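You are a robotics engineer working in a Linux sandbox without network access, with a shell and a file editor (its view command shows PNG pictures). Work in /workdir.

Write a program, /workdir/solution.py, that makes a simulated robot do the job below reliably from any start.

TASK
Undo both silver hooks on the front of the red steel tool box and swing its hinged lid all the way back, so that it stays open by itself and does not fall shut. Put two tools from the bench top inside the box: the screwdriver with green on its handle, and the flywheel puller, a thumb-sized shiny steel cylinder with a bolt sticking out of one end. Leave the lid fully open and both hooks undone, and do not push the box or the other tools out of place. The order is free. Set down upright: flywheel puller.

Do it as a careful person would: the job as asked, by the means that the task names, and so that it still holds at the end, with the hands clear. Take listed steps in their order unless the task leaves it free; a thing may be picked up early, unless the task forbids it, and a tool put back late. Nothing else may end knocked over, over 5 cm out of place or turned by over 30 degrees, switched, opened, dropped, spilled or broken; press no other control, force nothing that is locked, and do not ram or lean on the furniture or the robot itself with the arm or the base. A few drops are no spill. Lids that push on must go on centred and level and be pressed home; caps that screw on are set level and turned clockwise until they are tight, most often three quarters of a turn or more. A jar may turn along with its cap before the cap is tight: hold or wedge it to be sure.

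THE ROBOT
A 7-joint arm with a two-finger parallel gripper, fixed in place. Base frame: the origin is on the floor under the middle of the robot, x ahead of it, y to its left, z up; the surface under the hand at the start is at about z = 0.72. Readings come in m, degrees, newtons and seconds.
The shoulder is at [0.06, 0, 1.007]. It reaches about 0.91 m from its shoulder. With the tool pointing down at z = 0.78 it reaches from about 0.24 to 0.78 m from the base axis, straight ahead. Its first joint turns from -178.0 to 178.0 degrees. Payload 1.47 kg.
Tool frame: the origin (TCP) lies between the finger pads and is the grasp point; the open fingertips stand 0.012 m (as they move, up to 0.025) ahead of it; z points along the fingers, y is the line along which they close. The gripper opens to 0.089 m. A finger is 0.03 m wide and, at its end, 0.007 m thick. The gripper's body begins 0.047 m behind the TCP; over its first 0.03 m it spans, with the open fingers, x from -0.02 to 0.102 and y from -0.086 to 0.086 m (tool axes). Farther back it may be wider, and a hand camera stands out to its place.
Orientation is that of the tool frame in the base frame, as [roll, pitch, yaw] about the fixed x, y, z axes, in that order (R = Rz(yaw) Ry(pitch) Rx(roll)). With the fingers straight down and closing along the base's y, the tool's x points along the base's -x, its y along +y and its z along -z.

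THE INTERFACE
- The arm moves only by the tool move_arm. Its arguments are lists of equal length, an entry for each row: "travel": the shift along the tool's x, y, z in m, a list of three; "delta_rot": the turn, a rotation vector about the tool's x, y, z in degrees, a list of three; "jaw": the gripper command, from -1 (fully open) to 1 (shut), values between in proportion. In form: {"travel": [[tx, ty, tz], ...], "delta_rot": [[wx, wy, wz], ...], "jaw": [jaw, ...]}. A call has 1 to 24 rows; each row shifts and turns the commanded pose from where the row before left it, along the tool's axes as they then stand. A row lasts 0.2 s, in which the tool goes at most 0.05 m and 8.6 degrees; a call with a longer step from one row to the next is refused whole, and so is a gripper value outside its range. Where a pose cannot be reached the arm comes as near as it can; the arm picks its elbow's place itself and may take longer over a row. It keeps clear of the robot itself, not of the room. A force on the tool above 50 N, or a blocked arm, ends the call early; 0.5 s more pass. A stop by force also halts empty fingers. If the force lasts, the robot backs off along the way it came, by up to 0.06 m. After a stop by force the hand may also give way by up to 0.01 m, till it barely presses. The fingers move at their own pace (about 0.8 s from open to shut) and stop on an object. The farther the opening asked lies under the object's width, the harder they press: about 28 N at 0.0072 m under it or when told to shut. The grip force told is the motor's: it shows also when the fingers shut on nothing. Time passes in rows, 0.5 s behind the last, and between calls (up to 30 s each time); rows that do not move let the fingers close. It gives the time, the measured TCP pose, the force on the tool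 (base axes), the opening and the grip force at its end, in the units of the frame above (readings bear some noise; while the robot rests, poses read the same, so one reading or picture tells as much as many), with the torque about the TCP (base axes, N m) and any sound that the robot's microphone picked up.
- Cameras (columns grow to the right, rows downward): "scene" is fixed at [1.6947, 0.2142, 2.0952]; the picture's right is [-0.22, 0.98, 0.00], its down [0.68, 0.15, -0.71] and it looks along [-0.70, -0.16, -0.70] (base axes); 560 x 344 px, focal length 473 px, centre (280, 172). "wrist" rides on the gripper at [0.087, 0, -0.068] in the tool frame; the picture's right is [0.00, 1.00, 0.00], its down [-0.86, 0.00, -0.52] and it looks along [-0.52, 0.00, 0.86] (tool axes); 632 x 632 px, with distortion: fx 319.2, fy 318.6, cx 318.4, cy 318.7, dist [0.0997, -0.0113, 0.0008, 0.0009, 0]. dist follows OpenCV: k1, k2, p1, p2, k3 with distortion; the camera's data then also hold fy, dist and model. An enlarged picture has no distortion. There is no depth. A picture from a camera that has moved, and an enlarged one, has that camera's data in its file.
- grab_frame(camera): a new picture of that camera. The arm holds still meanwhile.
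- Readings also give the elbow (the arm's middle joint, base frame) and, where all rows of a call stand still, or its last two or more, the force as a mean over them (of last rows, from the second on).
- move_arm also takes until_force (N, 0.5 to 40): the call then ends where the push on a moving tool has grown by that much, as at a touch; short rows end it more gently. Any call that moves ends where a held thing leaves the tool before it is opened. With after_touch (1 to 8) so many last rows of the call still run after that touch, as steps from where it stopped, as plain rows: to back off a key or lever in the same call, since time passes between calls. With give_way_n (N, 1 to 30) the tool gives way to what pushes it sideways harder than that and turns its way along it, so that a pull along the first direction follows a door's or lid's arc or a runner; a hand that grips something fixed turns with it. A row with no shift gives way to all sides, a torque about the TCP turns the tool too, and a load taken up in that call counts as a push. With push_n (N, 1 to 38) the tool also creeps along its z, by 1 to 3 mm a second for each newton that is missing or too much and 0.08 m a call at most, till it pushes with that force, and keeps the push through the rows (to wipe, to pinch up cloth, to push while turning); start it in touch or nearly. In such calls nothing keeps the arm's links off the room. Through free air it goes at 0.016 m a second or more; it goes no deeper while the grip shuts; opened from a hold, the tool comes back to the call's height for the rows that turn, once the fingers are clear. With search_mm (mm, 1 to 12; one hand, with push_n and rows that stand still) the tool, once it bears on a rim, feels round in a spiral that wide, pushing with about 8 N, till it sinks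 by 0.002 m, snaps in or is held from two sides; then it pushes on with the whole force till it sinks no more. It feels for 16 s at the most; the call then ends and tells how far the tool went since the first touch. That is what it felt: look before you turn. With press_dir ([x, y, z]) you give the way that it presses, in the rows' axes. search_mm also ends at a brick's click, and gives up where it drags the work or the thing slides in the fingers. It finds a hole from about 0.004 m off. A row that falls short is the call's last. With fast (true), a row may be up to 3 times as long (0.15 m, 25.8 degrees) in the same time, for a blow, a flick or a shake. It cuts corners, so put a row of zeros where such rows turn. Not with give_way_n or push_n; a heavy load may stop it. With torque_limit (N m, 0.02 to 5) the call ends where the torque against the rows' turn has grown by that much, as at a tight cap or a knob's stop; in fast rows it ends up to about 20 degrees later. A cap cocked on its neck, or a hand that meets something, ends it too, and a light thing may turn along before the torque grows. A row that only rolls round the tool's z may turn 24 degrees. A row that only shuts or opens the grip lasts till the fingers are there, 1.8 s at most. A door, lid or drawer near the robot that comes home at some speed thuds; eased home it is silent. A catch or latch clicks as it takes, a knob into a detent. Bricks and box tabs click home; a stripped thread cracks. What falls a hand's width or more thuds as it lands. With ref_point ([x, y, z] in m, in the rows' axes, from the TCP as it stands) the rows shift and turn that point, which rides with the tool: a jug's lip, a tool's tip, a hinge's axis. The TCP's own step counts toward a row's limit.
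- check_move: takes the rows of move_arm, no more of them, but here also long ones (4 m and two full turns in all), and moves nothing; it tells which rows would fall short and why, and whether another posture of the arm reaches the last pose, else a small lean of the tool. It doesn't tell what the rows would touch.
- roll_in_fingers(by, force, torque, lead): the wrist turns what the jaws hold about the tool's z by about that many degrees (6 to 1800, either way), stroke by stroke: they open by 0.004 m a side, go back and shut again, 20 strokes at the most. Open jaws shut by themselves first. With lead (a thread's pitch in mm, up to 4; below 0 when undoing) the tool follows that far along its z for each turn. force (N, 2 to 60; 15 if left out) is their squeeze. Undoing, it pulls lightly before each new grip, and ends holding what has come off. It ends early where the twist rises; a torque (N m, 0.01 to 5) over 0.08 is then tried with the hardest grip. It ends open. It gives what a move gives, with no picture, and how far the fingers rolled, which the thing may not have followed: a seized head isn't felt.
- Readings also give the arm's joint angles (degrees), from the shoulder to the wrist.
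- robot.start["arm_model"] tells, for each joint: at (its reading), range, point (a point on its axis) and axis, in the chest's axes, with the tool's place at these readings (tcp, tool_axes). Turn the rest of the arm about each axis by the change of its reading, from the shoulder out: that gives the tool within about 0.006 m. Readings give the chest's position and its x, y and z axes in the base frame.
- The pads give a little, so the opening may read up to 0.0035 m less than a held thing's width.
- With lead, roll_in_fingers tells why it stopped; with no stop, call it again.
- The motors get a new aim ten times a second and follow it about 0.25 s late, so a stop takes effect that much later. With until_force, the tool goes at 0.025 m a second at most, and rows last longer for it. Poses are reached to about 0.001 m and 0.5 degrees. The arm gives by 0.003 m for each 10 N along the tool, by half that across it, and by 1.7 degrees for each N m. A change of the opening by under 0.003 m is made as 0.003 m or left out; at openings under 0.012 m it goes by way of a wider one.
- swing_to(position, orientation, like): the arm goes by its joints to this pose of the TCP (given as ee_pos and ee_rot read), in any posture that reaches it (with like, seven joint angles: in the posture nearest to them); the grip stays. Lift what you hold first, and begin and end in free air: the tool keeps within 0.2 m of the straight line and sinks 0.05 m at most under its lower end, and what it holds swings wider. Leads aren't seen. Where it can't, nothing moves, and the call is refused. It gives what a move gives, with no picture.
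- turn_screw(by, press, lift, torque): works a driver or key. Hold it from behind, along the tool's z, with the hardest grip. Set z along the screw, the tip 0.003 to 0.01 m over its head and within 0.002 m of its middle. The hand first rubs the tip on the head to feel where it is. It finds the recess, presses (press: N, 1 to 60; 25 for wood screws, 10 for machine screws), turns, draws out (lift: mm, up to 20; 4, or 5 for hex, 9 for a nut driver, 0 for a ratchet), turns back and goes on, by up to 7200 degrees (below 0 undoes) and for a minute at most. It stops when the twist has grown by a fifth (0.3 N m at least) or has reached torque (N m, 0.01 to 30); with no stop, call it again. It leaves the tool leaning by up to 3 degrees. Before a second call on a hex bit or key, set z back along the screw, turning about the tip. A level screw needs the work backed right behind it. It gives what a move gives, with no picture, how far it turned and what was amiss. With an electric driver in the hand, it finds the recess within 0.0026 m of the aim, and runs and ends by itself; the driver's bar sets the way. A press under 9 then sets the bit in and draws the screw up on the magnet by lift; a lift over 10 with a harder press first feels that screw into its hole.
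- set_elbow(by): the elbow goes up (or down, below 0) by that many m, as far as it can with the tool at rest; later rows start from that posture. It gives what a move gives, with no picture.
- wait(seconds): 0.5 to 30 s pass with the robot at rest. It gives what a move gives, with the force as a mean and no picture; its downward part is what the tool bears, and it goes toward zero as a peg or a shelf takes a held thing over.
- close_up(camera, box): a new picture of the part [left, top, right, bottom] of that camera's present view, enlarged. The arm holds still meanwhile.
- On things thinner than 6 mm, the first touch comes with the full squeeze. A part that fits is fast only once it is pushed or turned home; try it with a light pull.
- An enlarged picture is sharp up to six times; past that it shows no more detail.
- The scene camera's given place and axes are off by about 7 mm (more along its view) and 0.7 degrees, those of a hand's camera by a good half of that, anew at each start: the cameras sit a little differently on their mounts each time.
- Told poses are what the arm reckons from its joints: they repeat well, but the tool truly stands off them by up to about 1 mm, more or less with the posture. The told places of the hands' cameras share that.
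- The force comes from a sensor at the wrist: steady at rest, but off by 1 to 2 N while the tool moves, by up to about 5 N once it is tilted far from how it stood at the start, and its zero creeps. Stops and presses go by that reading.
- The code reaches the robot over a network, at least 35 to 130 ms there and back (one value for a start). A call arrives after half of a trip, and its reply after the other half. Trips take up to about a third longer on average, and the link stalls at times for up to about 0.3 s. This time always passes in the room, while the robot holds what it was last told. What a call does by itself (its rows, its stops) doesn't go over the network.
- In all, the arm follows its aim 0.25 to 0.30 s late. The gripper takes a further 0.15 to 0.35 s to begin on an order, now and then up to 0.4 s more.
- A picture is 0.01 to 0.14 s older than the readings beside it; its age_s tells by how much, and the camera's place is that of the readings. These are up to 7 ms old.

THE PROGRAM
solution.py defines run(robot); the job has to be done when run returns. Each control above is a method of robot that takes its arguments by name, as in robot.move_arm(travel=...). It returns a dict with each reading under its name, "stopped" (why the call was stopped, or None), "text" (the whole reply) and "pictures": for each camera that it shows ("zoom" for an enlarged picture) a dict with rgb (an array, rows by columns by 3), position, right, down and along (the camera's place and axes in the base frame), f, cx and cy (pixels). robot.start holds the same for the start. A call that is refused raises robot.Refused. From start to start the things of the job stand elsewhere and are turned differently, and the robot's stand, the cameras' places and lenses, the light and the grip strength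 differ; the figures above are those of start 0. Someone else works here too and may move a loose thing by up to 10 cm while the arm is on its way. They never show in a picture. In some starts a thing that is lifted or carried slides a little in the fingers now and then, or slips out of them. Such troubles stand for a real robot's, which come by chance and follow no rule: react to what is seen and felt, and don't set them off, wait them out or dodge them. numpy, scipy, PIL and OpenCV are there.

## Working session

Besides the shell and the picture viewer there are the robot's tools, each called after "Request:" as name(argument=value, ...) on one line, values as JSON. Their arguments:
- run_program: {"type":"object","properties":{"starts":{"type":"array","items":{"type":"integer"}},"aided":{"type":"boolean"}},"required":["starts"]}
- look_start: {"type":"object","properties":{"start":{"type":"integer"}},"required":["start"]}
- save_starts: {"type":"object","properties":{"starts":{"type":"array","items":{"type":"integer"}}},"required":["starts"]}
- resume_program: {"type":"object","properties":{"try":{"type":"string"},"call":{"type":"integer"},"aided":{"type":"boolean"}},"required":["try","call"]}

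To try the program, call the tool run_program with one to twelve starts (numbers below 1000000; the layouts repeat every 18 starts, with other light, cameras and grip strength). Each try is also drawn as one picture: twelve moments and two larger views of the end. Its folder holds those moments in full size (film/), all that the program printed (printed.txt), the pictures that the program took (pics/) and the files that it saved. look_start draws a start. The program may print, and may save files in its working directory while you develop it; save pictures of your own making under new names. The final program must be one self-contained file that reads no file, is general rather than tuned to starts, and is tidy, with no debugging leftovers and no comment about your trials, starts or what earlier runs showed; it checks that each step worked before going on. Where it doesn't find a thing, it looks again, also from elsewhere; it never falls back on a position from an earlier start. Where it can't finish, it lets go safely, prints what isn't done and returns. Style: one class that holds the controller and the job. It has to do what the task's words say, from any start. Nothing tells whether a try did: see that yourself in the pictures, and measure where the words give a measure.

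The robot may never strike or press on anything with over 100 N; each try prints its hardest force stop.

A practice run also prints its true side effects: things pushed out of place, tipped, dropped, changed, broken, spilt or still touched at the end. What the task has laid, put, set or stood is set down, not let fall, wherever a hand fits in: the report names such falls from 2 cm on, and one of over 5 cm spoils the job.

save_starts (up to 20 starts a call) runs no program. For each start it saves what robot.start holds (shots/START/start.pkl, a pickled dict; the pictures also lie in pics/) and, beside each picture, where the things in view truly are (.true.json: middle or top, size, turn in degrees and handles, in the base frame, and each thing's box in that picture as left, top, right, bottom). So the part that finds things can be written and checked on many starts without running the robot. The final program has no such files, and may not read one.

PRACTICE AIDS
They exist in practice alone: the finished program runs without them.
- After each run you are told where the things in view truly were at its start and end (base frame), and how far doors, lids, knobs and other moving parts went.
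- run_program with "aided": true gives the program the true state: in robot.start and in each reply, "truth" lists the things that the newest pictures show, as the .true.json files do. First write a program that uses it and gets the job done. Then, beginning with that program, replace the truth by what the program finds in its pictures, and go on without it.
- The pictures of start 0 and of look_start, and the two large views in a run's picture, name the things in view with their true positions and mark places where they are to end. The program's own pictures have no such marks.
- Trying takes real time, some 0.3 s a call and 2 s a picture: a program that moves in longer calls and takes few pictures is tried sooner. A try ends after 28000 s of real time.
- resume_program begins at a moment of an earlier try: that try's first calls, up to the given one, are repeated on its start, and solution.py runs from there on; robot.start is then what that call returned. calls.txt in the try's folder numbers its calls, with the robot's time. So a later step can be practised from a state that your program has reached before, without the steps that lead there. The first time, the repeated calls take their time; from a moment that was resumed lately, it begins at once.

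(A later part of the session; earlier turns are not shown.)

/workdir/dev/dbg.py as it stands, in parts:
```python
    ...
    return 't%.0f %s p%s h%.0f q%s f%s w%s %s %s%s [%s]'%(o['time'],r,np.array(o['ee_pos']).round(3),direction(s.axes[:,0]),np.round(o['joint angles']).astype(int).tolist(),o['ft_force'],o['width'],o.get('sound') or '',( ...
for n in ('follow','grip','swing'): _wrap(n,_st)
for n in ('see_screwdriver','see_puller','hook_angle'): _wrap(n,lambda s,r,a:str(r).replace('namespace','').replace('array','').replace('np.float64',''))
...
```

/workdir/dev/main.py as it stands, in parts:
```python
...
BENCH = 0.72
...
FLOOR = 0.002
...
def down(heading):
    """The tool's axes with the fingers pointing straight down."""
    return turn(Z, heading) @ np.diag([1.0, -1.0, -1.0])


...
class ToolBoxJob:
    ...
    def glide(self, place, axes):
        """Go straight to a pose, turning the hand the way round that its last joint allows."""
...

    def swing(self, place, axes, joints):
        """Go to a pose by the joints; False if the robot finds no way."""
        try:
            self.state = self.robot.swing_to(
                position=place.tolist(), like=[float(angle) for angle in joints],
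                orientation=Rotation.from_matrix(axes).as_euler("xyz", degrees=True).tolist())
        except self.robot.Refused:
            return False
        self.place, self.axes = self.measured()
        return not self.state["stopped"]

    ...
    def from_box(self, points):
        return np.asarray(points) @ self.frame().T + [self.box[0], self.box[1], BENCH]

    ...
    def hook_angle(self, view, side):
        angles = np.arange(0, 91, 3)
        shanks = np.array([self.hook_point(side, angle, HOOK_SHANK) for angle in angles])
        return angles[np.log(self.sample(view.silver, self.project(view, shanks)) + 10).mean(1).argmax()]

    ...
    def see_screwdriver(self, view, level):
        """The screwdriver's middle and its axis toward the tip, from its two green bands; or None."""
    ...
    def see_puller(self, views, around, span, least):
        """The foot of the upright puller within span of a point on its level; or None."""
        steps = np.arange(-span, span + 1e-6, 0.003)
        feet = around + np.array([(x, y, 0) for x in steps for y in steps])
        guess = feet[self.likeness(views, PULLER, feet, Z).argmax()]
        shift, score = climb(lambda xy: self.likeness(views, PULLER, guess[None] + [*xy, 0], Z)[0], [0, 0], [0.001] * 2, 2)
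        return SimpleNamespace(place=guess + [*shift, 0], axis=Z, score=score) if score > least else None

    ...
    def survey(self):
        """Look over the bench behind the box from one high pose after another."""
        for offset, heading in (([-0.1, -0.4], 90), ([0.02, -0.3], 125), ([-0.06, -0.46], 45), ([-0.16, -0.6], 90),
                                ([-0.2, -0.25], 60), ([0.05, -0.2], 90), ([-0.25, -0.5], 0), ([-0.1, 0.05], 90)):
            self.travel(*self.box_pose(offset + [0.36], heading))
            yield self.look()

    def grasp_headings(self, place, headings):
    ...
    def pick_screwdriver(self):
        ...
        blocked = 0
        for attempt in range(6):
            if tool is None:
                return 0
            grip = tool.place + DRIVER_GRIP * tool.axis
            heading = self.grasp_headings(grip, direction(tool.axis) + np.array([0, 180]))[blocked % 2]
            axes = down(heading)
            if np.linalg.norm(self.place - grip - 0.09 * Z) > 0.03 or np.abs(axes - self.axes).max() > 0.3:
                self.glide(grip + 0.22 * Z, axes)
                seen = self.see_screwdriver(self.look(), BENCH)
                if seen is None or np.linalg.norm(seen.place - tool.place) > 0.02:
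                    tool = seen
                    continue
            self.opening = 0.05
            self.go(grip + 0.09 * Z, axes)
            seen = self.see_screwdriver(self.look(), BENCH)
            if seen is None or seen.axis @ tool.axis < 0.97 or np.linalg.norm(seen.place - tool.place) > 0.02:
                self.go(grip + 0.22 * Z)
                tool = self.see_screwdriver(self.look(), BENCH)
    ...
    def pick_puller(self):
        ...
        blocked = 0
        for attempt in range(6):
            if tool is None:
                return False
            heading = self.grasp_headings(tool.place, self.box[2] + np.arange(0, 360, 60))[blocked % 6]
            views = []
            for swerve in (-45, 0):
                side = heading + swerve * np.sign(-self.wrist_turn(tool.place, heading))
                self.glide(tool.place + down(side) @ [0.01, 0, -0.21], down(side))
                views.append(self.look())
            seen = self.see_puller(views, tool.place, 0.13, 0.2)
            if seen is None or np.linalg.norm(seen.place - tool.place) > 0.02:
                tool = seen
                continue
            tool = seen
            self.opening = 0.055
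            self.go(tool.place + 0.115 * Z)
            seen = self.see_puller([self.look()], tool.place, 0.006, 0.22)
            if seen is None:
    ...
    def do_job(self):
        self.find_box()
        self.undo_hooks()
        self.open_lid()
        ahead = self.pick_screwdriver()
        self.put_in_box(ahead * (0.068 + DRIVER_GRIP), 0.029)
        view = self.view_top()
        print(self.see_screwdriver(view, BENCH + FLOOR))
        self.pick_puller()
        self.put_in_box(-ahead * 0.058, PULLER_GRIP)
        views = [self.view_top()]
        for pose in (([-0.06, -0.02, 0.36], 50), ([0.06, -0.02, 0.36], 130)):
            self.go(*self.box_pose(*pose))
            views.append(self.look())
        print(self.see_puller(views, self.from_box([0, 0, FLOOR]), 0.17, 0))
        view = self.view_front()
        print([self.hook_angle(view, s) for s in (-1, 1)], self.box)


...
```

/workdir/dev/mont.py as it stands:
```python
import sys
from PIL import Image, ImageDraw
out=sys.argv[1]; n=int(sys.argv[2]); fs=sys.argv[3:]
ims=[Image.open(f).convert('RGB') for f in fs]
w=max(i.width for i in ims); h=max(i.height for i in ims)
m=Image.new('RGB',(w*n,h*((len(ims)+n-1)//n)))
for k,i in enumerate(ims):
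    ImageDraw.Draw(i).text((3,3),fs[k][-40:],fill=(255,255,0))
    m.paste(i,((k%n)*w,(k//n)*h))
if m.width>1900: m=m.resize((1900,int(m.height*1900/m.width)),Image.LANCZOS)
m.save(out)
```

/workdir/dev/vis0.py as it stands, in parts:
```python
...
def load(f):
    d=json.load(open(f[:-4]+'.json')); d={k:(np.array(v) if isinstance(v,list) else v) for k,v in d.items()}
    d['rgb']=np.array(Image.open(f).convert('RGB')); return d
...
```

View /workdir/runs/009_start26/film.png

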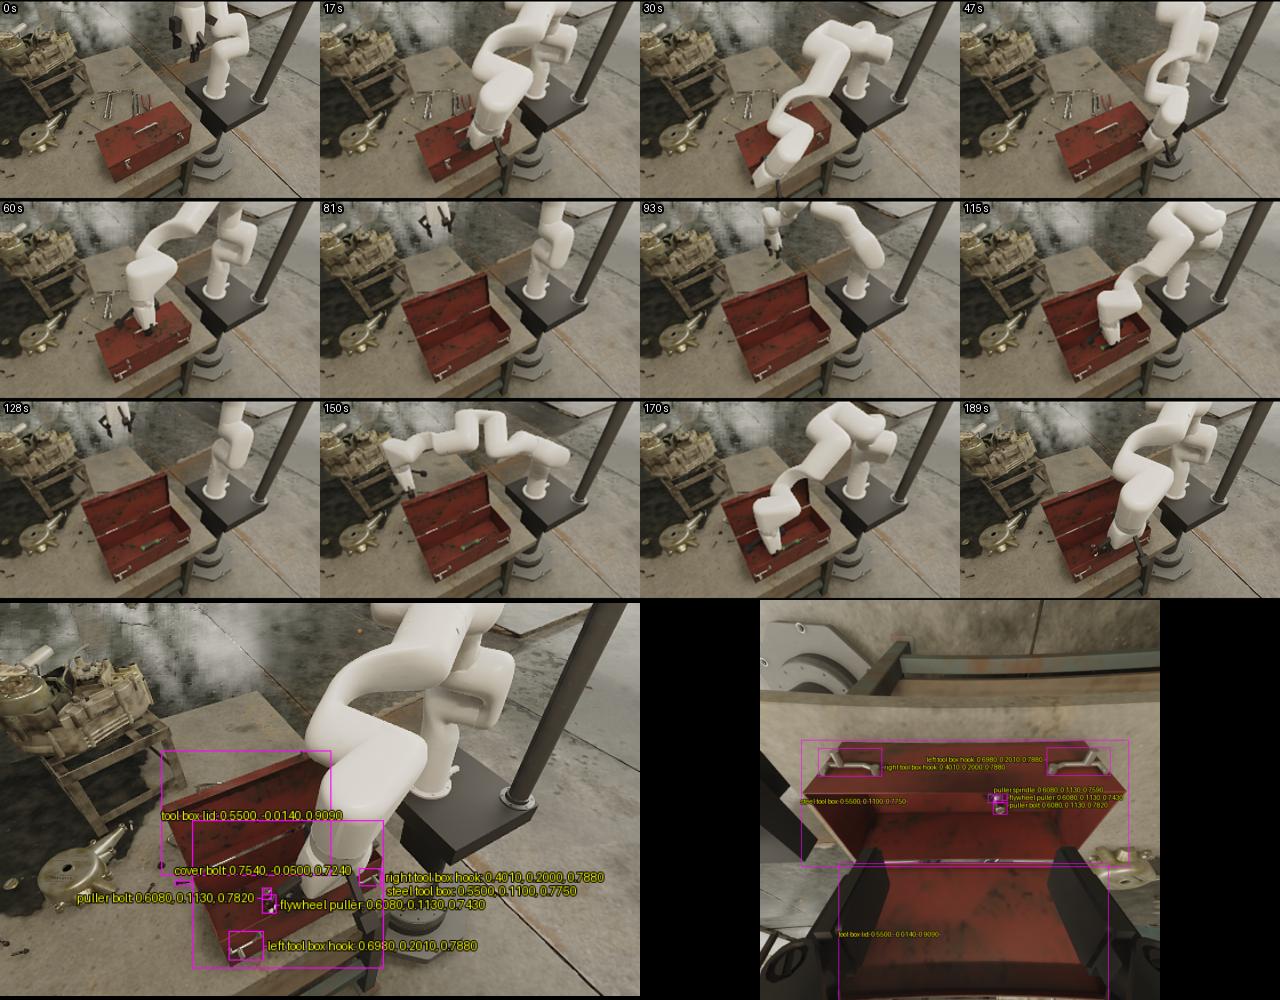

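```bash
cd /workdir; python3 - <<'E'
s=open('dev/main.py').read()
s=s.replace('''    def swing(self, place, axes, joints):''','''    def raise_elbow(self):
        if abs(self.state["joint angles"][2]) > 15:
            self.state = self.robot.set_elbow(by=0.2)

    def swing(self, place, axes, joints):''')
s=s.replace("""                self.glide(grip + 0.22 * Z, axes)
""","""                self.glide(grip + 0.22 * Z, axes)
                self.raise_elbow()
""")
s=s.replace("""down(side))
                views.append""","""down(side))
                self.raise_elbow()
                views.append""")
s=s.replace("""[0.36], heading))
            yield""","""[0.36], heading))
            self.raise_elbow()
            yield""")
s=s.replace("print(self.see_screwdriver(view, BENCH + FLOOR))","self.see_screwdriver(view, BENCH + FLOOR)").replace("print(self.see_puller(views, self.from_box([0, 0, FLOOR]), 0.17, 0))","self.see_puller(views, self.from_box([0, 0, FLOOR]), 0.17, 0)").replace("print([self.hook_angle(view, s) for s in (-1, 1)], self.box)","[self.hook_angle(view, s) for s in (-1, 1)]")
open('dev/main.py','w').write(s)
s=open('dev/dbg.py').read()
s=s.replace("('follow','grip','swing')","('follow','grip','swing','raise_elbow')")
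open('dev/dbg.py','w').write(s)
E
cat dev/main.py dev/dbg.py > solution.py
```

```text
(no output)
```

Request:
run_program(starts=[101,202,303,404,505,606,707,808])

```text
start 101: the program ran to its end; ended at 210 s after 132 calls; force stops 0; side effects: none; picture: runs/010_start101/film.png
truly, at the start (base frame, m): left tool box hook middle [0.667, 0.25, 0.833], turned to 0.0 degrees (shut 0.0, open 90.0); right tool box hook middle [0.433, 0.25, 0.833], turned to 0.0 degrees (shut 0.0, open 90.0); tool box lid middle [0.55, 0.162, 0.856], turned to -0.0 degrees (shut 0.0, open 100.0); flywheel puller middle [0.675, -0.205, 0.74], turned 180.0 degrees; flat screwdriver middle [0.372, -0.541, 0.731], turned 1.0 degrees
truly, at the end (base frame, m): left tool box hook middle [0.698, 0.251, 0.788], turned to 90.0 degrees (shut 0.0, open 90.0); right tool box hook middle [0.401, 0.25, 0.788], turned to 89.4 degrees (shut 0.0, open 90.0); tool box lid middle [0.55, 0.036, 0.909], turned to 100.0 degrees (shut 0.0, open 100.0); flywheel puller middle [0.606, 0.162, 0.743], turned 0.0 degrees; steel tool box top [0.55, 0.16, 0.722], turned -180.0 degrees; flat screwdriver middle [0.482, 0.161, 0.734], turned 179.0 degrees; puller bolt middle [0.606, 0.162, 0.782], turned to 0.0 degrees (shut 0.0, open 1440.0); puller spindle middle [0.606, 0.162, 0.759], slid to 0.0 (shut 0.0, open 0.006); steel tool box middle [0.55, 0.16, 0.775], turned -180.0 degrees; cover bolt middle [0.754, 0.0, 0.724], turned -116.0 degrees
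truly, parts that move: left tool box hook turns from 0 (shut) to 90 (open) degrees: 0 at the start, 0 to 90 on the way, 90 at the end; right tool box hook turns from 0 (shut) to 90 (open) degrees: 0 at the start, 0 to 89.7 on the way, 89.4 at the end; tool box lid turns from 0 (shut) to 100 (open) degrees: -0 at the start, -0 to 100 on the way, 100 at the end; puller bolt turns from 0 (shut) to 1440 (open) degrees: 0 at the start, 0 to 0 on the way, 0 at the end; puller spindle slides from 0 (shut) to 6 (open) mm: 0 at the start, 0 to 0 on the way, 0 at the end; gearbox shaft turns from 0 (shut) to 360 (open) degrees: -0 at the start, -0 to -0 on the way, -0 at the end; breather hose tip turns from -70 (shut) to 70 (open) degrees: -0 at the start, -0 to -0 on the way, -0 at the end

start 202: the program ran to its end; ended at 212 s after 133 calls; force stops 0; side effects: none; picture: runs/010_start202/film.png
truly, at the start (base frame, m): left tool box hook middle [0.667, 0.3, 0.833], turned to 0.0 degrees (shut 0.0, open 90.0); right tool box hook middle [0.433, 0.3, 0.833], turned to 0.0 degrees (shut 0.0, open 90.0); tool box lid middle [0.55, 0.212, 0.856], turned to -0.0 degrees (shut 0.0, open 100.0); flywheel puller middle [0.675, -0.155, 0.74], turned 180.0 degrees; flat screwdriver middle [0.507, -0.361, 0.731], turned 175.0 degrees; pliers middle [0.432, -0.017, 0.728], turned 70.0 degrees; small ring spanner middle [0.467, -0.049, 0.724], turned 67.0 degrees; long ring spanner middle [0.482, -0.077, 0.724], turned 66.0 degrees
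truly, at the end (base frame, m): left tool box hook middle [0.699, 0.3, 0.788], turned to 90.0 degrees (shut 0.0, open 90.0); right tool box hook middle [0.401, 0.3, 0.788], turned to 89.3 degrees (shut 0.0, open 90.0); tool box lid middle [0.55, 0.086, 0.909], turned to 100.0 degrees (shut 0.0, open 100.0); flywheel puller middle [0.491, 0.209, 0.743], turned 60.0 degrees; flat screwdriver middle [0.616, 0.21, 0.734], turned 0.0 degrees; puller bolt middle [0.491, 0.209, 0.782], turned to 0.0 degrees (shut 0.0, open 1440.0); steel tool box middle [0.55, 0.21, 0.775], turned -180.0 degrees; puller spindle middle [0.491, 0.209, 0.759], slid to 0.0 (shut 0.0, open 0.006)
truly, parts that move: left tool box hook turns from 0 (shut) to 90 (open) degrees: 0 at the start, 0 to 90 on the way, 90 at the end; right tool box hook turns from 0 (shut) to 90 (open) degrees: 0 at the start, 0 to 89.5 on the way, 89.3 at the end; tool box lid turns from 0 (shut) to 100 (open) degrees: -0 at the start, -0 to 100 on the way, 100 at the end; puller bolt turns from 0 (shut) to 1440 (open) degrees: 0 at the start, 0 to 0 on the way, 0 at the end; puller spindle slides from 0 (shut) to 6 (open) mm: 0 at the start, 0 to 0 on the way, 0 at the end; breather hose tip turns from -70 (shut) to 70 (open) degrees: -0 at the start, -0 to -0 on the way, -0 at the end; stator lead root turns from -70 (shut) to 70 (open) degrees: 0 at the start, 0 to 0 on the way, 0 at the end; stator lead arch turns from -70 (shut) to 70 (open) degrees: -0.5 at the start, -0.5 to -0.5 on the way, -0.5 at the end

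start 303: the program ran to its end; ended at 218 s after 131 calls; force stops 0; side effects: none; picture: runs/010_start303/film.png
truly, at the start (base frame, m): left tool box hook middle [0.667, 0.25, 0.833], turned to 0.0 degrees (shut 0.0, open 90.0); right tool box hook middle [0.433, 0.25, 0.833], turned to 0.0 degrees (shut 0.0, open 90.0); tool box lid middle [0.55, 0.162, 0.856], turned to -0.0 degrees (shut 0.0, open 100.0); flywheel puller middle [0.675, -0.205, 0.74], turned 180.0 degrees; flat screwdriver middle [0.304, -0.494, 0.731], turned -49.0 degrees; steel tool box middle [0.55, 0.16, 0.775], turned 180.0 degrees; pliers middle [0.432, -0.067, 0.728], turned 70.0 degrees
truly, at the end (base frame, m): left tool box hook middle [0.699, 0.25, 0.788], turned to 90.0 degrees (shut 0.0, open 90.0); right tool box hook middle [0.402, 0.251, 0.788], turned to 89.9 degrees (shut 0.0, open 90.0); tool box lid middle [0.55, 0.036, 0.909], turned to 100.0 degrees (shut 0.0, open 100.0); flywheel puller middle [0.608, 0.161, 0.743], turned 0.0 degrees; flat screwdriver middle [0.486, 0.161, 0.734], turned 179.0 degrees; puller bolt middle [0.608, 0.161, 0.782], turned to 0.0 degrees (shut 0.0, open 1440.0); steel tool box middle [0.55, 0.16, 0.775], turned 180.0 degrees; puller spindle middle [0.608, 0.161, 0.759], slid to 0.0 (shut 0.0, open 0.006)
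truly, parts that move: left tool box hook turns from 0 (shut) to 90 (open) degrees: 0 at the start, 0 to 90 on the way, 90 at the end; right tool box hook turns from 0 (shut) to 90 (open) degrees: 0 at the start, 0 to 89.9 on the way, 89.9 at the end; tool box lid turns from 0 (shut) to 100 (open) degrees: -0 at the start, -0 to 100 on the way, 100 at the end; puller bolt turns from 0 (shut) to 1440 (open) degrees: 0 at the start, 0 to 0 on the way, 0 at the end; puller spindle slides from 0 (shut) to 6 (open) mm: 0 at the start, 0 to 0 on the way, 0 at the end; breather hose tip turns from -70 (shut) to 70 (open) degrees: -0 at the start, -0 to -0 on the way, -0 at the end

start 404: the program ran to its end; ended at 202 s after 131 calls; force stops 0; side effects: none; picture: runs/010_start404/film.png
truly, at the start (base frame, m): left tool box hook middle [0.667, 0.2, 0.833], turned to 0.0 degrees (shut 0.0, open 90.0); right tool box hook middle [0.433, 0.2, 0.833], turned to 0.0 degrees (shut 0.0, open 90.0); tool box lid middle [0.55, 0.112, 0.856], turned to -0.0 degrees (shut 0.0, open 100.0); flywheel puller middle [0.675, -0.255, 0.74], turned 180.0 degrees; flat screwdriver middle [0.363, -0.461, 0.731], turned 20.0 degrees; steel tool box middle [0.55, 0.11, 0.775], turned 180.0 degrees
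truly, at the end (base frame, m): left tool box hook middle [0.697, 0.201, 0.788], turned to 90.0 degrees (shut 0.0, open 90.0); right tool box hook middle [0.4, 0.2, 0.788], turned to 90.0 degrees (shut 0.0, open 90.0); tool box lid middle [0.549, -0.014, 0.909], turned to 100.0 degrees (shut 0.0, open 100.0); flywheel puller middle [0.605, 0.11, 0.743], turned 0.0 degrees; flat screwdriver middle [0.482, 0.109, 0.734], turned -180.0 degrees; puller bolt middle [0.605, 0.11, 0.782], turned to 0.0 degrees (shut 0.0, open 1440.0); steel tool box middle [0.549, 0.11, 0.775], turned -180.0 degrees; puller spindle middle [0.605, 0.11, 0.759], slid to 0.0 (shut 0.0, open 0.006)
truly, parts that move: left tool box hook turns from 0 (shut) to 90 (open) degrees: 0 at the start, 0 to 90 on the way, 90 at the end; right tool box hook turns from 0 (shut) to 90 (open) degrees: 0 at the start, 0 to 90 on the way, 90 at the end; tool box lid turns from 0 (shut) to 100 (open) degrees: -0 at the start, -0 to 100 on the way, 100 at the end; puller bolt turns from 0 (shut) to 1440 (open) degrees: 0 at the start, 0 to 0 on the way, 0 at the end; puller spindle slides from 0 (shut) to 6 (open) mm: 0 at the start, 0 to 0 on the way, 0 at the end; breather hose tip turns from -70 (shut) to 70 (open) degrees: -0 at the start, -0 to -0 on the way, -0 at the end

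start 505: the program ran to its end; ended at 209 s after 131 calls; force stops 0; side effects: none; picture: runs/010_start505/film.png
truly, at the start (base frame, m): left tool box hook middle [0.667, 0.251, 0.833], turned to 0.0 degrees (shut 0.0, open 90.0); right tool box hook middle [0.433, 0.251, 0.833], turned to 0.0 degrees (shut 0.0, open 90.0); tool box lid middle [0.55, 0.162, 0.856], turned to -0.0 degrees (shut 0.0, open 100.0); flywheel puller middle [0.675, -0.205, 0.74], turned 180.0 degrees; flat screwdriver middle [0.425, -0.533, 0.731], turned -139.0 degrees; pliers middle [0.432, -0.067, 0.728], turned 70.0 degrees; long ring spanner middle [0.482, -0.127, 0.724], turned 66.0 degrees; small ring spanner middle [0.468, -0.099, 0.724], turned 67.0 degrees; long t-spanner middle [0.592, -0.175, 0.727], turned 155.0 degrees; short t-spanner middle [0.614, -0.182, 0.73], turned 153.0 degrees; puller bolt middle [0.675, -0.205, 0.779], turned to 0.0 degrees (shut 0.0, open 1440.0); puller spindle middle [0.675, -0.205, 0.756], slid to 0.0 (shut 0.0, open 0.006)
truly, at the end (base frame, m): left tool box hook middle [0.697, 0.251, 0.788], turned to 90.0 degrees (shut 0.0, open 90.0); right tool box hook middle [0.4, 0.25, 0.788], turned to 90.0 degrees (shut 0.0, open 90.0); tool box lid middle [0.549, 0.036, 0.909], turned to 100.0 degrees (shut 0.0, open 100.0); flywheel puller middle [0.608, 0.161, 0.743], turned 0.0 degrees; steel tool box top [0.549, 0.16, 0.722], turned -180.0 degrees; flat screwdriver middle [0.482, 0.161, 0.734], turned 179.0 degrees; puller bolt middle [0.608, 0.161, 0.782], turned to 0.0 degrees (shut 0.0, open 1440.0); steel tool box middle [0.549, 0.16, 0.775], turned -180.0 degrees; puller spindle middle [0.608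, 0.161, 0.759], slid to 0.0 (shut 0.0, open 0.006)
truly, parts that move: left tool box hook turns from 0 (shut) to 90 (open) degrees: 0 at the start, 0 to 90 on the way, 90 at the end; right tool box hook turns from 0 (shut) to 90 (open) degrees: 0 at the start, 0 to 90 on the way, 90 at the end; tool box lid turns from 0 (shut) to 100 (open) degrees: -0 at the start, -0 to 100 on the way, 100 at the end; puller bolt turns from 0 (shut) to 1440 (open) degrees: 0 at the start, 0 to 0 on the way, 0 at the end; puller spindle slides from 0 (shut) to 6 (open) mm: 0 at the start, 0 to 0 on the way, 0 at the end; breather hose tip turns from -70 (shut) to 70 (open) degrees: -0 at the start, -0 to -0 on the way, -0 at the end

start 606: the program crashed; ended at 144 s after 90 calls; force stops 0; side effects: none; picture: runs/010_start606/film.png
truly, at the start (base frame, m): left tool box hook middle [0.717, 0.2, 0.833], turned to 0.0 degrees (shut 0.0, open 90.0); right tool box hook middle [0.483, 0.2, 0.833], turned to 0.0 degrees (shut 0.0, open 90.0); tool box lid middle [0.6, 0.112, 0.856], turned to -0.0 degrees (shut 0.0, open 100.0); flywheel puller middle [0.725, -0.255, 0.74], turned 180.0 degrees; flat screwdriver middle [0.385, -0.437, 0.731], turned -94.0 degrees
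truly, at the end (base frame, m): left tool box hook middle [0.749, 0.2, 0.788], turned to 90.0 degrees (shut 0.0, open 90.0); right tool box hook middle [0.451, 0.2, 0.788], turned to 90.0 degrees (shut 0.0, open 90.0); tool box lid middle [0.6, -0.014, 0.909], turned to 100.0 degrees (shut 0.0, open 100.0); flywheel puller middle [0.725, -0.255, 0.74], turned 180.0 degrees; steel tool box top [0.6, 0.11, 0.722], turned 180.0 degrees; flat screwdriver middle [0.535, 0.111, 0.734], turned 178.0 degrees; puller bolt middle [0.725, -0.255, 0.779], turned to 0.0 degrees (shut 0.0, open 1440.0); puller spindle middle [0.725, -0.255, 0.756], slid to 0.0 (shut 0.0, open 0.006); short t-spanner middle [0.664, -0.232, 0.73], turned 153.0 degrees; long t-spanner middle [0.642, -0.225, 0.727], turned 155.0 degrees; oil plug bolt middle [0.859, -0.406, 1.036], turned 180.0 degrees; bent holding rod middle [0.756, -0.139, 0.723], turned 118.0 degrees; cover bolt middle [0.871, -0.295, 0.724], turned 1.0 degrees; flywheel nut middle [0.835, -0.125, 0.725], turned -160.0 degrees; long ring spanner middle [0.532, -0.177, 0.724], turned 66.0 degrees; gearbox shaft middle [0.817, -0.51, 1.048], turned to -0.0 degrees (shut 0.0, open 360.0)
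truly, parts that move: left tool box hook turns from 0 (shut) to 90 (open) degrees: 0 at the start, 0 to 90 on the way, 90 at the end; right tool box hook turns from 0 (shut) to 90 (open) degrees: 0 at the start, 0 to 90 on the way, 90 at the end; tool box lid turns from 0 (shut) to 100 (open) degrees: -0 at the start, -0 to 100 on the way, 100 at the end; puller bolt turns from 0 (shut) to 1440 (open) degrees: 0 at the start, 0 to 0 on the way, 0 at the end; puller spindle slides from 0 (shut) to 6 (open) mm: 0 at the start, 0 to 0 on the way, 0 at the end; gearbox shaft turns from 0 (shut) to 360 (open) degrees: -0 at the start, -0 to -0 on the way, -0 at the end
Traceback (most recent call last):
  File "solution.py", line 681, in run
    ToolBoxJob(robot).do_job()
    ~~~~~~~~~~~~~~~~~~~~~~~~^^
  File "solution.py", line 669, in do_job
    self.pick_puller()
    ~~~~~~~~~~~~~~~~^^
  File "solution.py", line 625, in pick_puller
    self.glide(tool.place + down(side) @ [0.01, 0, -0.21], down(side))
    ~~~~~~~~~~^^^^^^^^^^^^^^^^^^^^^^^^^^^^^^^^^^^^^^^^^^^^^^^^^^^^^^^^
  File "solution.py", line 161, in glide
    self.go_through((thirds if abs(sweep) > 150 else []) + [(place, axes)])
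    ~~~~~~~~~~~~~~~^^^^^^^^^^^^^^^^^^^^^^^^^^^^^^^^^^^^^^^^^^^^^^^^^^^^^^^^
  File "solution.py", line 135, in go_through
    raise RuntimeError(self.state["stopped"] or "the arm fell short of a pose")
RuntimeError: the arm fell short of a pose

start 707: the program crashed; ended at 169 s after 111 calls; force stops 0; side effects: tool box is still touched; picture: runs/010_start707/film.png
truly, at the start (base frame, m): left tool box hook middle [0.667, 0.3, 0.833], turned to 0.0 degrees (shut 0.0, open 90.0); right tool box hook middle [0.433, 0.3, 0.833], turned to 0.0 degrees (shut 0.0, open 90.0); tool box lid middle [0.55, 0.212, 0.856], turned to -0.0 degrees (shut 0.0, open 100.0); flywheel puller middle [0.675, -0.155, 0.74], turned 180.0 degrees; flat screwdriver middle [0.4, -0.363, 0.731], turned -142.0 degrees; steel tool box middle [0.55, 0.21, 0.775], turned 180.0 degrees; pliers middle [0.432, -0.017, 0.728], turned 70.0 degrees
truly, at the end (base frame, m): left tool box hook middle [0.697, 0.301, 0.788], turned to 90.0 degrees (shut 0.0, open 90.0); right tool box hook middle [0.399, 0.299, 0.788], turned to 90.0 degrees (shut 0.0, open 90.0); tool box lid middle [0.549, 0.086, 0.909], turned to 100.0 degrees (shut 0.0, open 100.0); steel tool box top [0.548, 0.21, 0.722], turned -180.0 degrees; flat screwdriver middle [0.616, 0.207, 0.734], turned -2.0 degrees; steel tool box middle [0.548, 0.21, 0.775], turned -180.0 degrees; long t-spanner middle [0.592, -0.125, 0.727], turned 155.0 degrees; short t-spanner middle [0.614, -0.132, 0.73], turned 153.0 degrees
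truly, parts that move: left tool box hook turns from 0 (shut) to 90 (open) degrees: 0 at the start, 0 to 90 on the way, 90 at the end; right tool box hook turns from 0 (shut) to 90 (open) degrees: 0 at the start, 0 to 90 on the way, 90 at the end; tool box lid turns from 0 (shut) to 100 (open) degrees: -0 at the start, -0 to 100 on the way, 100 at the end; puller bolt turns from 0 (shut) to 1440 (open) degrees: 0 at the start, 0 to 0 on the way, 0 at the end; puller spindle slides from 0 (shut) to 6 (open) mm: 0 at the start, 0 to 0 on the way, 0 at the end
Traceback (most recent call last):
  File "solution.py", line 681, in run
    ToolBoxJob(robot).do_job()
    ~~~~~~~~~~~~~~~~~~~~~~~~^^
  File "solution.py", line 670, in do_job
    self.put_in_box(-ahead * 0.058, PULLER_GRIP)
    ~~~~~~~~~~~~~~~^^^^^^^^^^^^^^^^^^^^^^^^^^^^^
  File "solution.py", line 654, in put_in_box
    self.grip(self.state["width"] + 0.013)
    ~~~~~~~~~^^^^^^^^^^^^^^^^^^^^^^^^^^^^^
  File "solution.py", line 694, in w
    r=f(self,*a,**k); _log(name,show(self,r,a)); return r
  File "solution.py", line 144, in grip
    self.state = self.robot.move_arm(travel=[[0, 0, 0]], delta_rot=[[0, 0, 0]], jaw=[1 - 2 * opening / OPEN])
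                 ~~~~~~~~~~~~~~~~~~~^^^^^^^^^^^^^^^^^^^^^^^^^^^^^^^^^^^^^^^^^^^^^^^^^^^^^^^^^^^^^^^^^^^^^^^^^
Refused: -1.2853932584269665 is not a number from -1 to 1

start 808: the program ran to its end; ended at 205 s after 134 calls; force stops 0; side effects: none; picture: runs/010_start808/film.png
truly, at the start (base frame, m): left tool box hook middle [0.667, 0.2, 0.833], turned to 0.0 degrees (shut 0.0, open 90.0); right tool box hook middle [0.433, 0.2, 0.833], turned to 0.0 degrees (shut 0.0, open 90.0); tool box lid middle [0.55, 0.112, 0.856], turned to -0.0 degrees (shut 0.0, open 100.0); flywheel puller middle [0.675, -0.255, 0.74], turned 180.0 degrees; flat screwdriver middle [0.324, -0.366, 0.731], turned -44.0 degrees; pliers middle [0.432, -0.117, 0.728], turned 70.0 degrees; small ring spanner middle [0.467, -0.149, 0.724], turned 67.0 degrees; long ring spanner middle [0.482, -0.177, 0.724], turned 66.0 degrees
truly, at the end (base frame, m): left tool box hook middle [0.698, 0.2, 0.788], turned to 90.0 degrees (shut 0.0, open 90.0); right tool box hook middle [0.401, 0.2, 0.788], turned to 90.0 degrees (shut 0.0, open 90.0); tool box lid middle [0.55, -0.015, 0.909], turned to 100.0 degrees (shut 0.0, open 100.0); flywheel puller middle [0.489, 0.109, 0.743], turned 1.0 degrees; flat screwdriver middle [0.617, 0.109, 0.734], turned 0.0 degrees; puller bolt middle [0.489, 0.109, 0.782], turned to 0.0 degrees (shut 0.0, open 1440.0); steel tool box middle [0.55, 0.109, 0.775], turned -180.0 degrees; puller spindle middle [0.489, 0.109, 0.759], slid to 0.0 (shut 0.0, open 0.006)
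truly, parts that move: left tool box hook turns from 0 (shut) to 90 (open) degrees: 0 at the start, 0 to 90 on the way, 90 at the end; right tool box hook turns from 0 (shut) to 90 (open) degrees: 0 at the start, 0 to 90 on the way, 90 at the end; tool box lid turns from 0 (shut) to 100 (open) degrees: -0 at the start, -0 to 100 on the way, 100 at the end; puller bolt turns from 0 (shut) to 1440 (open) degrees: 0 at the start, 0 to 0 on the way, 0 at the end; puller spindle slides from 0 (shut) to 6 (open) mm: 0 at the start, 0 to 0 on the way, 0 at the end; breather hose tip turns from -70 (shut) to 70 (open) degrees: -0 at the start, -0 to -0 on the way, -0 at the end
```

```bash
cd /workdir; for s in 606 707; do echo == $s; cut -c1-220 runs/010_start$s/log.txt | tail -28; done
```

```text
== 606
follow t100 True p[ 0.39  -0.398  0.848] h85 q[-23, 20, -29, 115, 13, 49, -145] f[0.0, 0.1, -0.9] w0.0237   [go<put_in_box<do_job]
follow t102 True p[ 0.391 -0.398  1.08 ] h85 q[-23, 9, -31, 88, 5, 84, -139] f[0.2, 0.5, -1.4] w0.0231   [travel<put_in_box<do_job]
follow t106 True p[0.576 0.107 1.082] h-0 q[9, 10, 3, 86, 0, 84, 12] f[-0.1, 0.3, -1.0] w0.0231   [glide<travel<put_in_box]
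follow t107 True p[0.576 0.108 0.884] h-0 q[9, 16, 3, 111, -1, 53, 12] f[-0.5, 0.2, -0.6] w0.0231   [go<travel<put_in_box]
swing t108 True p[0.574 0.108 0.881] h0 q[23, 16, -12, 112, 4, 52, 9] f[0.1, 0.1, -0.8] w0.0231   [lead_elbow_off_lid<put_in_box<do_job]
swing t109 True p[0.574 0.108 0.88 ] h0 q[39, 18, -29, 112, 11, 53, 4] f[-0.4, -0.1, -1.5] w0.0231   [lead_elbow_off_lid<put_in_box<do_job]
swing t110 True p[0.574 0.108 0.88 ] h0 q[51, 21, -43, 111, 18, 55, 0] f[0.0, 0.1, -1.1] w0.0231   [lead_elbow_off_lid<put_in_box<do_job]
follow t112 True p[0.575 0.109 0.781] h-0 q[45, 32, -35, 114, 27, 42, -6] f[0.1, 0.3, -0.8] w0.0231   [go<put_in_box<do_job]
follow t114 False p[0.575 0.109 0.751] h-0 q[44, 35, -34, 114, 30, 39, -9] f[-0.9, 0.1, 1.9] w0.0231  stopped in row 10: the force on the tool changed by as much as was asked; the commanded pose now lies on the r [feel<p
grip t116 0.0359 p[0.575 0.109 0.751] h-0 q[44, 35, -34, 114, 30, 39, -9] f[-0.1, 0.3, 0.0] w0.0359   [put_in_box<do_job]
follow t117 True p[0.574 0.108 0.892] h-0 q[50, 19, -42, 111, 16, 55, 1] f[-0.2, 0.4, 0.1] w0.0359   [go<put_in_box<do_job]
follow t119 True p[0.574 0.108 1.1  ] h-0 q[51, 13, -46, 83, 9, 87, 5] f[-0.1, 0.2, -0.2] w0.0359   [go<put_in_box<do_job]
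swing t121 True p[0.6   0.138 1.1  ] h90 q[13, 18, 1, 72, -1, 90, -75] f[0.1, 0.1, 0.2] w0.0359   [go_elbow_up<put_in_box<do_job]
follow t123 True p[0.602 0.138 1.099] h90 q[13, 18, 1, 72, 0, 90, -75] f[-0.1, 0.3, -0.3] w0.0884   [go<view_box<view_top]
VIEW 13
fit_box [ 0.6011  0.1087 -0.0135 99.8797] [ 4.5 -0.5  0.4 -0.1  0.6  0.5]
see_screwdriver (place=([0.5358, 0.1111, 0.733 ]), axis=([-0.9983,  0.0587,  0.    ]))
follow t127 True p[ 0.502 -0.291  1.08 ] h90 q[-17, 11, -19, 86, 4, 84, -126] f[0.1, 0.5, 0.2] w0.0884   [glide<travel<survey]
raise_elbow t128 None p[ 0.502 -0.291  1.08 ] h90 q[-17, 11, -19, 86, 4, 84, -126] f[0.0, 0.2, 0.4] w0.0884   [survey<pick_puller<do_job]
VIEW 14
follow t131 True p[ 0.621 -0.19   1.08 ] h125 q[-12, 26, -9, 64, 4, 91, -146] f[-0.2, 0.5, -0.2] w0.0884   [glide<travel<survey]
raise_elbow t131 None p[ 0.621 -0.19   1.08 ] h125 q[-12, 26, -9, 64, 4, 91, -146] f[-0.2, 0.5, -0.2] w0.0884   [survey<pick_puller<do_job]
VIEW 15
follow t135 True p[ 0.542 -0.352  1.079] h45 q[-21, 28, -23, 63, 11, 91, -87] f[-0.1, 0.6, -0.1] w0.0884   [glide<travel<survey]
raise_elbow t136 None p[ 0.542 -0.352  1.079] h45 q[-21, 28, -23, 63, 11, 91, -87] f[0.1, 0.5, -0.1] w0.0884   [survey<pick_puller<do_job]
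VIEW 16
see_puller (place=([ 0.7235, -0.2543,  0.72  ]), axis=([0., 0., 1.]), score=(0.23431483220744112))
follow t144 False p[ 0.708 -0.264  0.936] h-128 q[-15, 66, -36, 24, 33, 95, 99] f[-0.1, 0.3, -0.1] w0.0884   [glide<pick_puller<do_job]
== 707
raise_elbow t132 None p[ 0.448 -0.192  1.08 ] h90 q[2, -10, -25, 108, -4, 81, -112] f[-0.1, 0.2, 0.1] w0.0887   [survey<pick_puller<do_job]
VIEW 14
follow t135 True p[ 0.568 -0.092  1.08 ] h125 q[8, 8, -20, 89, 3, 83, -138] f[-0.3, 0.4, 0.0] w0.0887   [glide<travel<survey]
raise_elbow t136 None p[ 0.568 -0.092  1.08 ] h125 q[8, 8, -20, 89, 3, 83, -138] f[-0.1, 0.4, 0.1] w0.0887   [survey<pick_puller<do_job]
VIEW 15
follow t140 True p[ 0.491 -0.252  1.08 ] h45 q[-2, 5, -30, 94, 2, 82, -78] f[-0.3, 0.2, 0.4] w0.0887   [glide<travel<survey]
raise_elbow t141 None p[ 0.491 -0.252  1.08 ] h45 q[-1, 5, -30, 94, 2, 82, -78] f[-0.2, 0.1, 0.3] w0.0887   [survey<pick_puller<do_job]
VIEW 16
see_puller (place=([ 0.4867, -0.0282,  0.72  ]), axis=([0., 0., 1.]), score=(0.2115215109656058))
follow t147 True p[ 0.488 -0.038  0.93 ] h-75 q[7, -5, -12, 129, -1, 56, 71] f[-0.2, 0.3, -0.1] w0.0887   [glide<pick_puller<do_job]
raise_elbow t147 None p[ 0.488 -0.038  0.93 ] h-75 q[7, -5, -12, 129, -1, 56, 71] f[-0.2, 0.3, -0.1] w0.0887   [pick_puller<do_job]
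VIEW 17
follow t151 True p[ 0.482 -0.036  0.929] h-120 q[5, -6, -9, 130, -1, 56, 116] f[-0.1, 0.1, 0.0] w0.0887   [glide<pick_puller<do_job]
raise_elbow t151 None p[ 0.482 -0.036  0.929] h-120 q[5, -6, -9, 130, -1, 56, 116] f[-0.1, 0.1, 0.0] w0.0887   [pick_puller<do_job]
VIEW 18
see_puller None
follow t153 True p[ 0.482 -0.035  1.029] h-120 q[9, -11, -13, 118, -2, 73, 117] f[-0.2, 0.0, -0.3] w0.0887   [go<put_in_box<do_job]
follow t154 True p[ 0.483 -0.036  1.08 ] h-120 q[9, -11, -12, 110, -2, 81, 117] f[0.0, 0.0, -0.1] w0.0887   [travel<put_in_box<do_job]
follow t158 True p[0.489 0.208 1.08 ] h0 q[26, 0, -1, 99, 0, 82, 25] f[0.1, 0.2, -0.1] w0.0887   [glide<travel<put_in_box]
follow t160 True p[0.49  0.208 0.891] h0 q[26, 7, 0, 122, 0, 51, 26] f[0.1, 0.2, 0.4] w0.0887   [go<travel<put_in_box]
swing t161 True p[0.489 0.208 0.89 ] h0 q[42, 7, -16, 122, 3, 51, 24] f[0.0, -0.1, -0.1] w0.0887   [lead_elbow_off_lid<put_in_box<do_job]
swing t162 True p[0.49  0.208 0.89 ] h0 q[52, 8, -27, 122, 5, 51, 22] f[-0.1, 0.1, 0.0] w0.0887   [lead_elbow_off_lid<put_in_box<do_job]
swing t163 True p[0.49  0.208 0.89 ] h0 q[65, 9, -41, 122, 8, 51, 20] f[-0.2, 0.1, -0.2] w0.0887   [lead_elbow_off_lid<put_in_box<do_job]
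swing t164 True p[0.49  0.208 0.89 ] h0 q[79, 12, -55, 122, 12, 52, 17] f[-0.1, 0.3, 0.1] w0.0887   [lead_elbow_off_lid<put_in_box<do_job]
swing t165 True p[0.489 0.208 0.89 ] h0 q[93, 19, -71, 122, 23, 54, 9] f[-0.2, 0.4, 0.2] w0.0887   [lead_elbow_off_lid<put_in_box<do_job]
swing t166 True p[0.489 0.208 0.89 ] h0 q[99, 30, -81, 120, 35, 59, 0] f[-0.2, 0.2, -0.3] w0.0887   [lead_elbow_off_lid<put_in_box<do_job]
follow t167 True p[0.49  0.208 0.789] h0 q[86, 38, -63, 123, 47, 49, -7] f[0.1, 0.2, -0.2] w0.0887   [go<put_in_box<do_job]
follow t169 False p[0.489 0.21  0.78 ] h0 q[85, 38, -62, 124, 48, 47, -8] f[-0.5, 0.5, 0.8] w0.0887  stopped in row 5: the force on the tool changed by as much as was asked; the commanded pose now lies on the ro [feel<pu
```

```bash
cd /workdir; cat > dev/show.py <<'E'
import sys,pickle,glob,subprocess
from PIL import Image
fs=[]
for a in sys.argv[2:]:
    run,ns=a.split(':'); d=glob.glob('runs/'+run+'*')[0] if not run.isdigit() else sorted(glob.glob('runs/*_start'+run))[-1]
    for n in ns.split(','):
        f=f'/tmp/v/{d.split("/")[1]}_{n}.png'; Image.fromarray(pickle.load(open(f'{d}/v{int(n):02d}_{n}.pkl','rb'))['pic']['rgb']).save(f); fs.append(f)
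subprocess.run(['python3','dev/mont.py','/tmp/m.png',sys.argv[1]]+fs)
E
python3 dev/show.py 3 707:14,15,16 606:14,15,16; grep -h see_puller runs/010*/log.txt | cut -c1-140 | sed 's/axis=(\[0., 0., 1.\]), //'
```

```text
see_puller (place=([ 0.6733, -0.2023,  0.72  ]), score=(0.2322434827319987))
see_puller (place=([ 0.6733, -0.2043,  0.72  ]), score=(0.4084260569842681))
see_puller (place=([ 0.6733, -0.2038,  0.72  ]), score=(0.44475020777267255))
see_puller (place=([0.6056, 0.1619, 0.722 ]), score=(0.32195287514816007))
see_puller (place=([ 0.6714, -0.1554,  0.72  ]), score=(0.2464346585599568))
see_puller (place=([ 0.6739, -0.1559,  0.72  ]), score=(0.39856694497725026))
see_puller (place=([ 0.6729, -0.1554,  0.72  ]), score=(0.40350826663754863))
see_puller (place=([0.4879, 0.2081, 0.722 ]), score=(0.4046104413495941))
see_puller (place=([ 0.6741, -0.2039,  0.72  ]), score=(0.260740160488865))
see_puller (place=([ 0.6751, -0.2049,  0.72  ]), score=(0.35083233417937165))
see_puller (place=([ 0.6741, -0.2044,  0.72  ]), score=(0.4293323021340938))
see_puller (place=([0.6077, 0.1627, 0.722 ]), score=(0.3450753279154409))
see_puller (place=([ 0.6737, -0.2551,  0.72  ]), score=(0.26062989175658263))
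see_puller (place=([ 0.6742, -0.2561,  0.72  ]), score=(0.39574234436936606))
see_puller (place=([ 0.6737, -0.2556,  0.72  ]), score=(0.45357957583476616))
see_puller (place=([0.6046, 0.109 , 0.722 ]), score=(0.31894103463882384))
see_puller (place=([ 0.6722, -0.2054,  0.72  ]), score=(0.23551014914794427))
see_puller (place=([ 0.6747, -0.2064,  0.72  ]), score=(0.4212601765518151))
see_puller (place=([ 0.6742, -0.2059,  0.72  ]), score=(0.4506474626162703))
see_puller (place=([0.6066, 0.16  , 0.722 ]), score=(0.34277889473761763))
see_puller (place=([ 0.7235, -0.2543,  0.72  ]), score=(0.23431483220744112))
see_puller (place=([ 0.4867, -0.0282,  0.72  ]), score=(0.2115215109656058))
see_puller None
see_puller (place=([ 0.6728, -0.2554,  0.72  ]), score=(0.26094400297629194))
see_puller (place=([ 0.6733, -0.2569,  0.72  ]), score=(0.4179561945162664))
see_puller (place=([ 0.6723, -0.2564,  0.72  ]), score=(0.4383543958474636))
see_puller (place=([0.488 , 0.1062, 0.722 ]), score=(0.4618124848913201))
```

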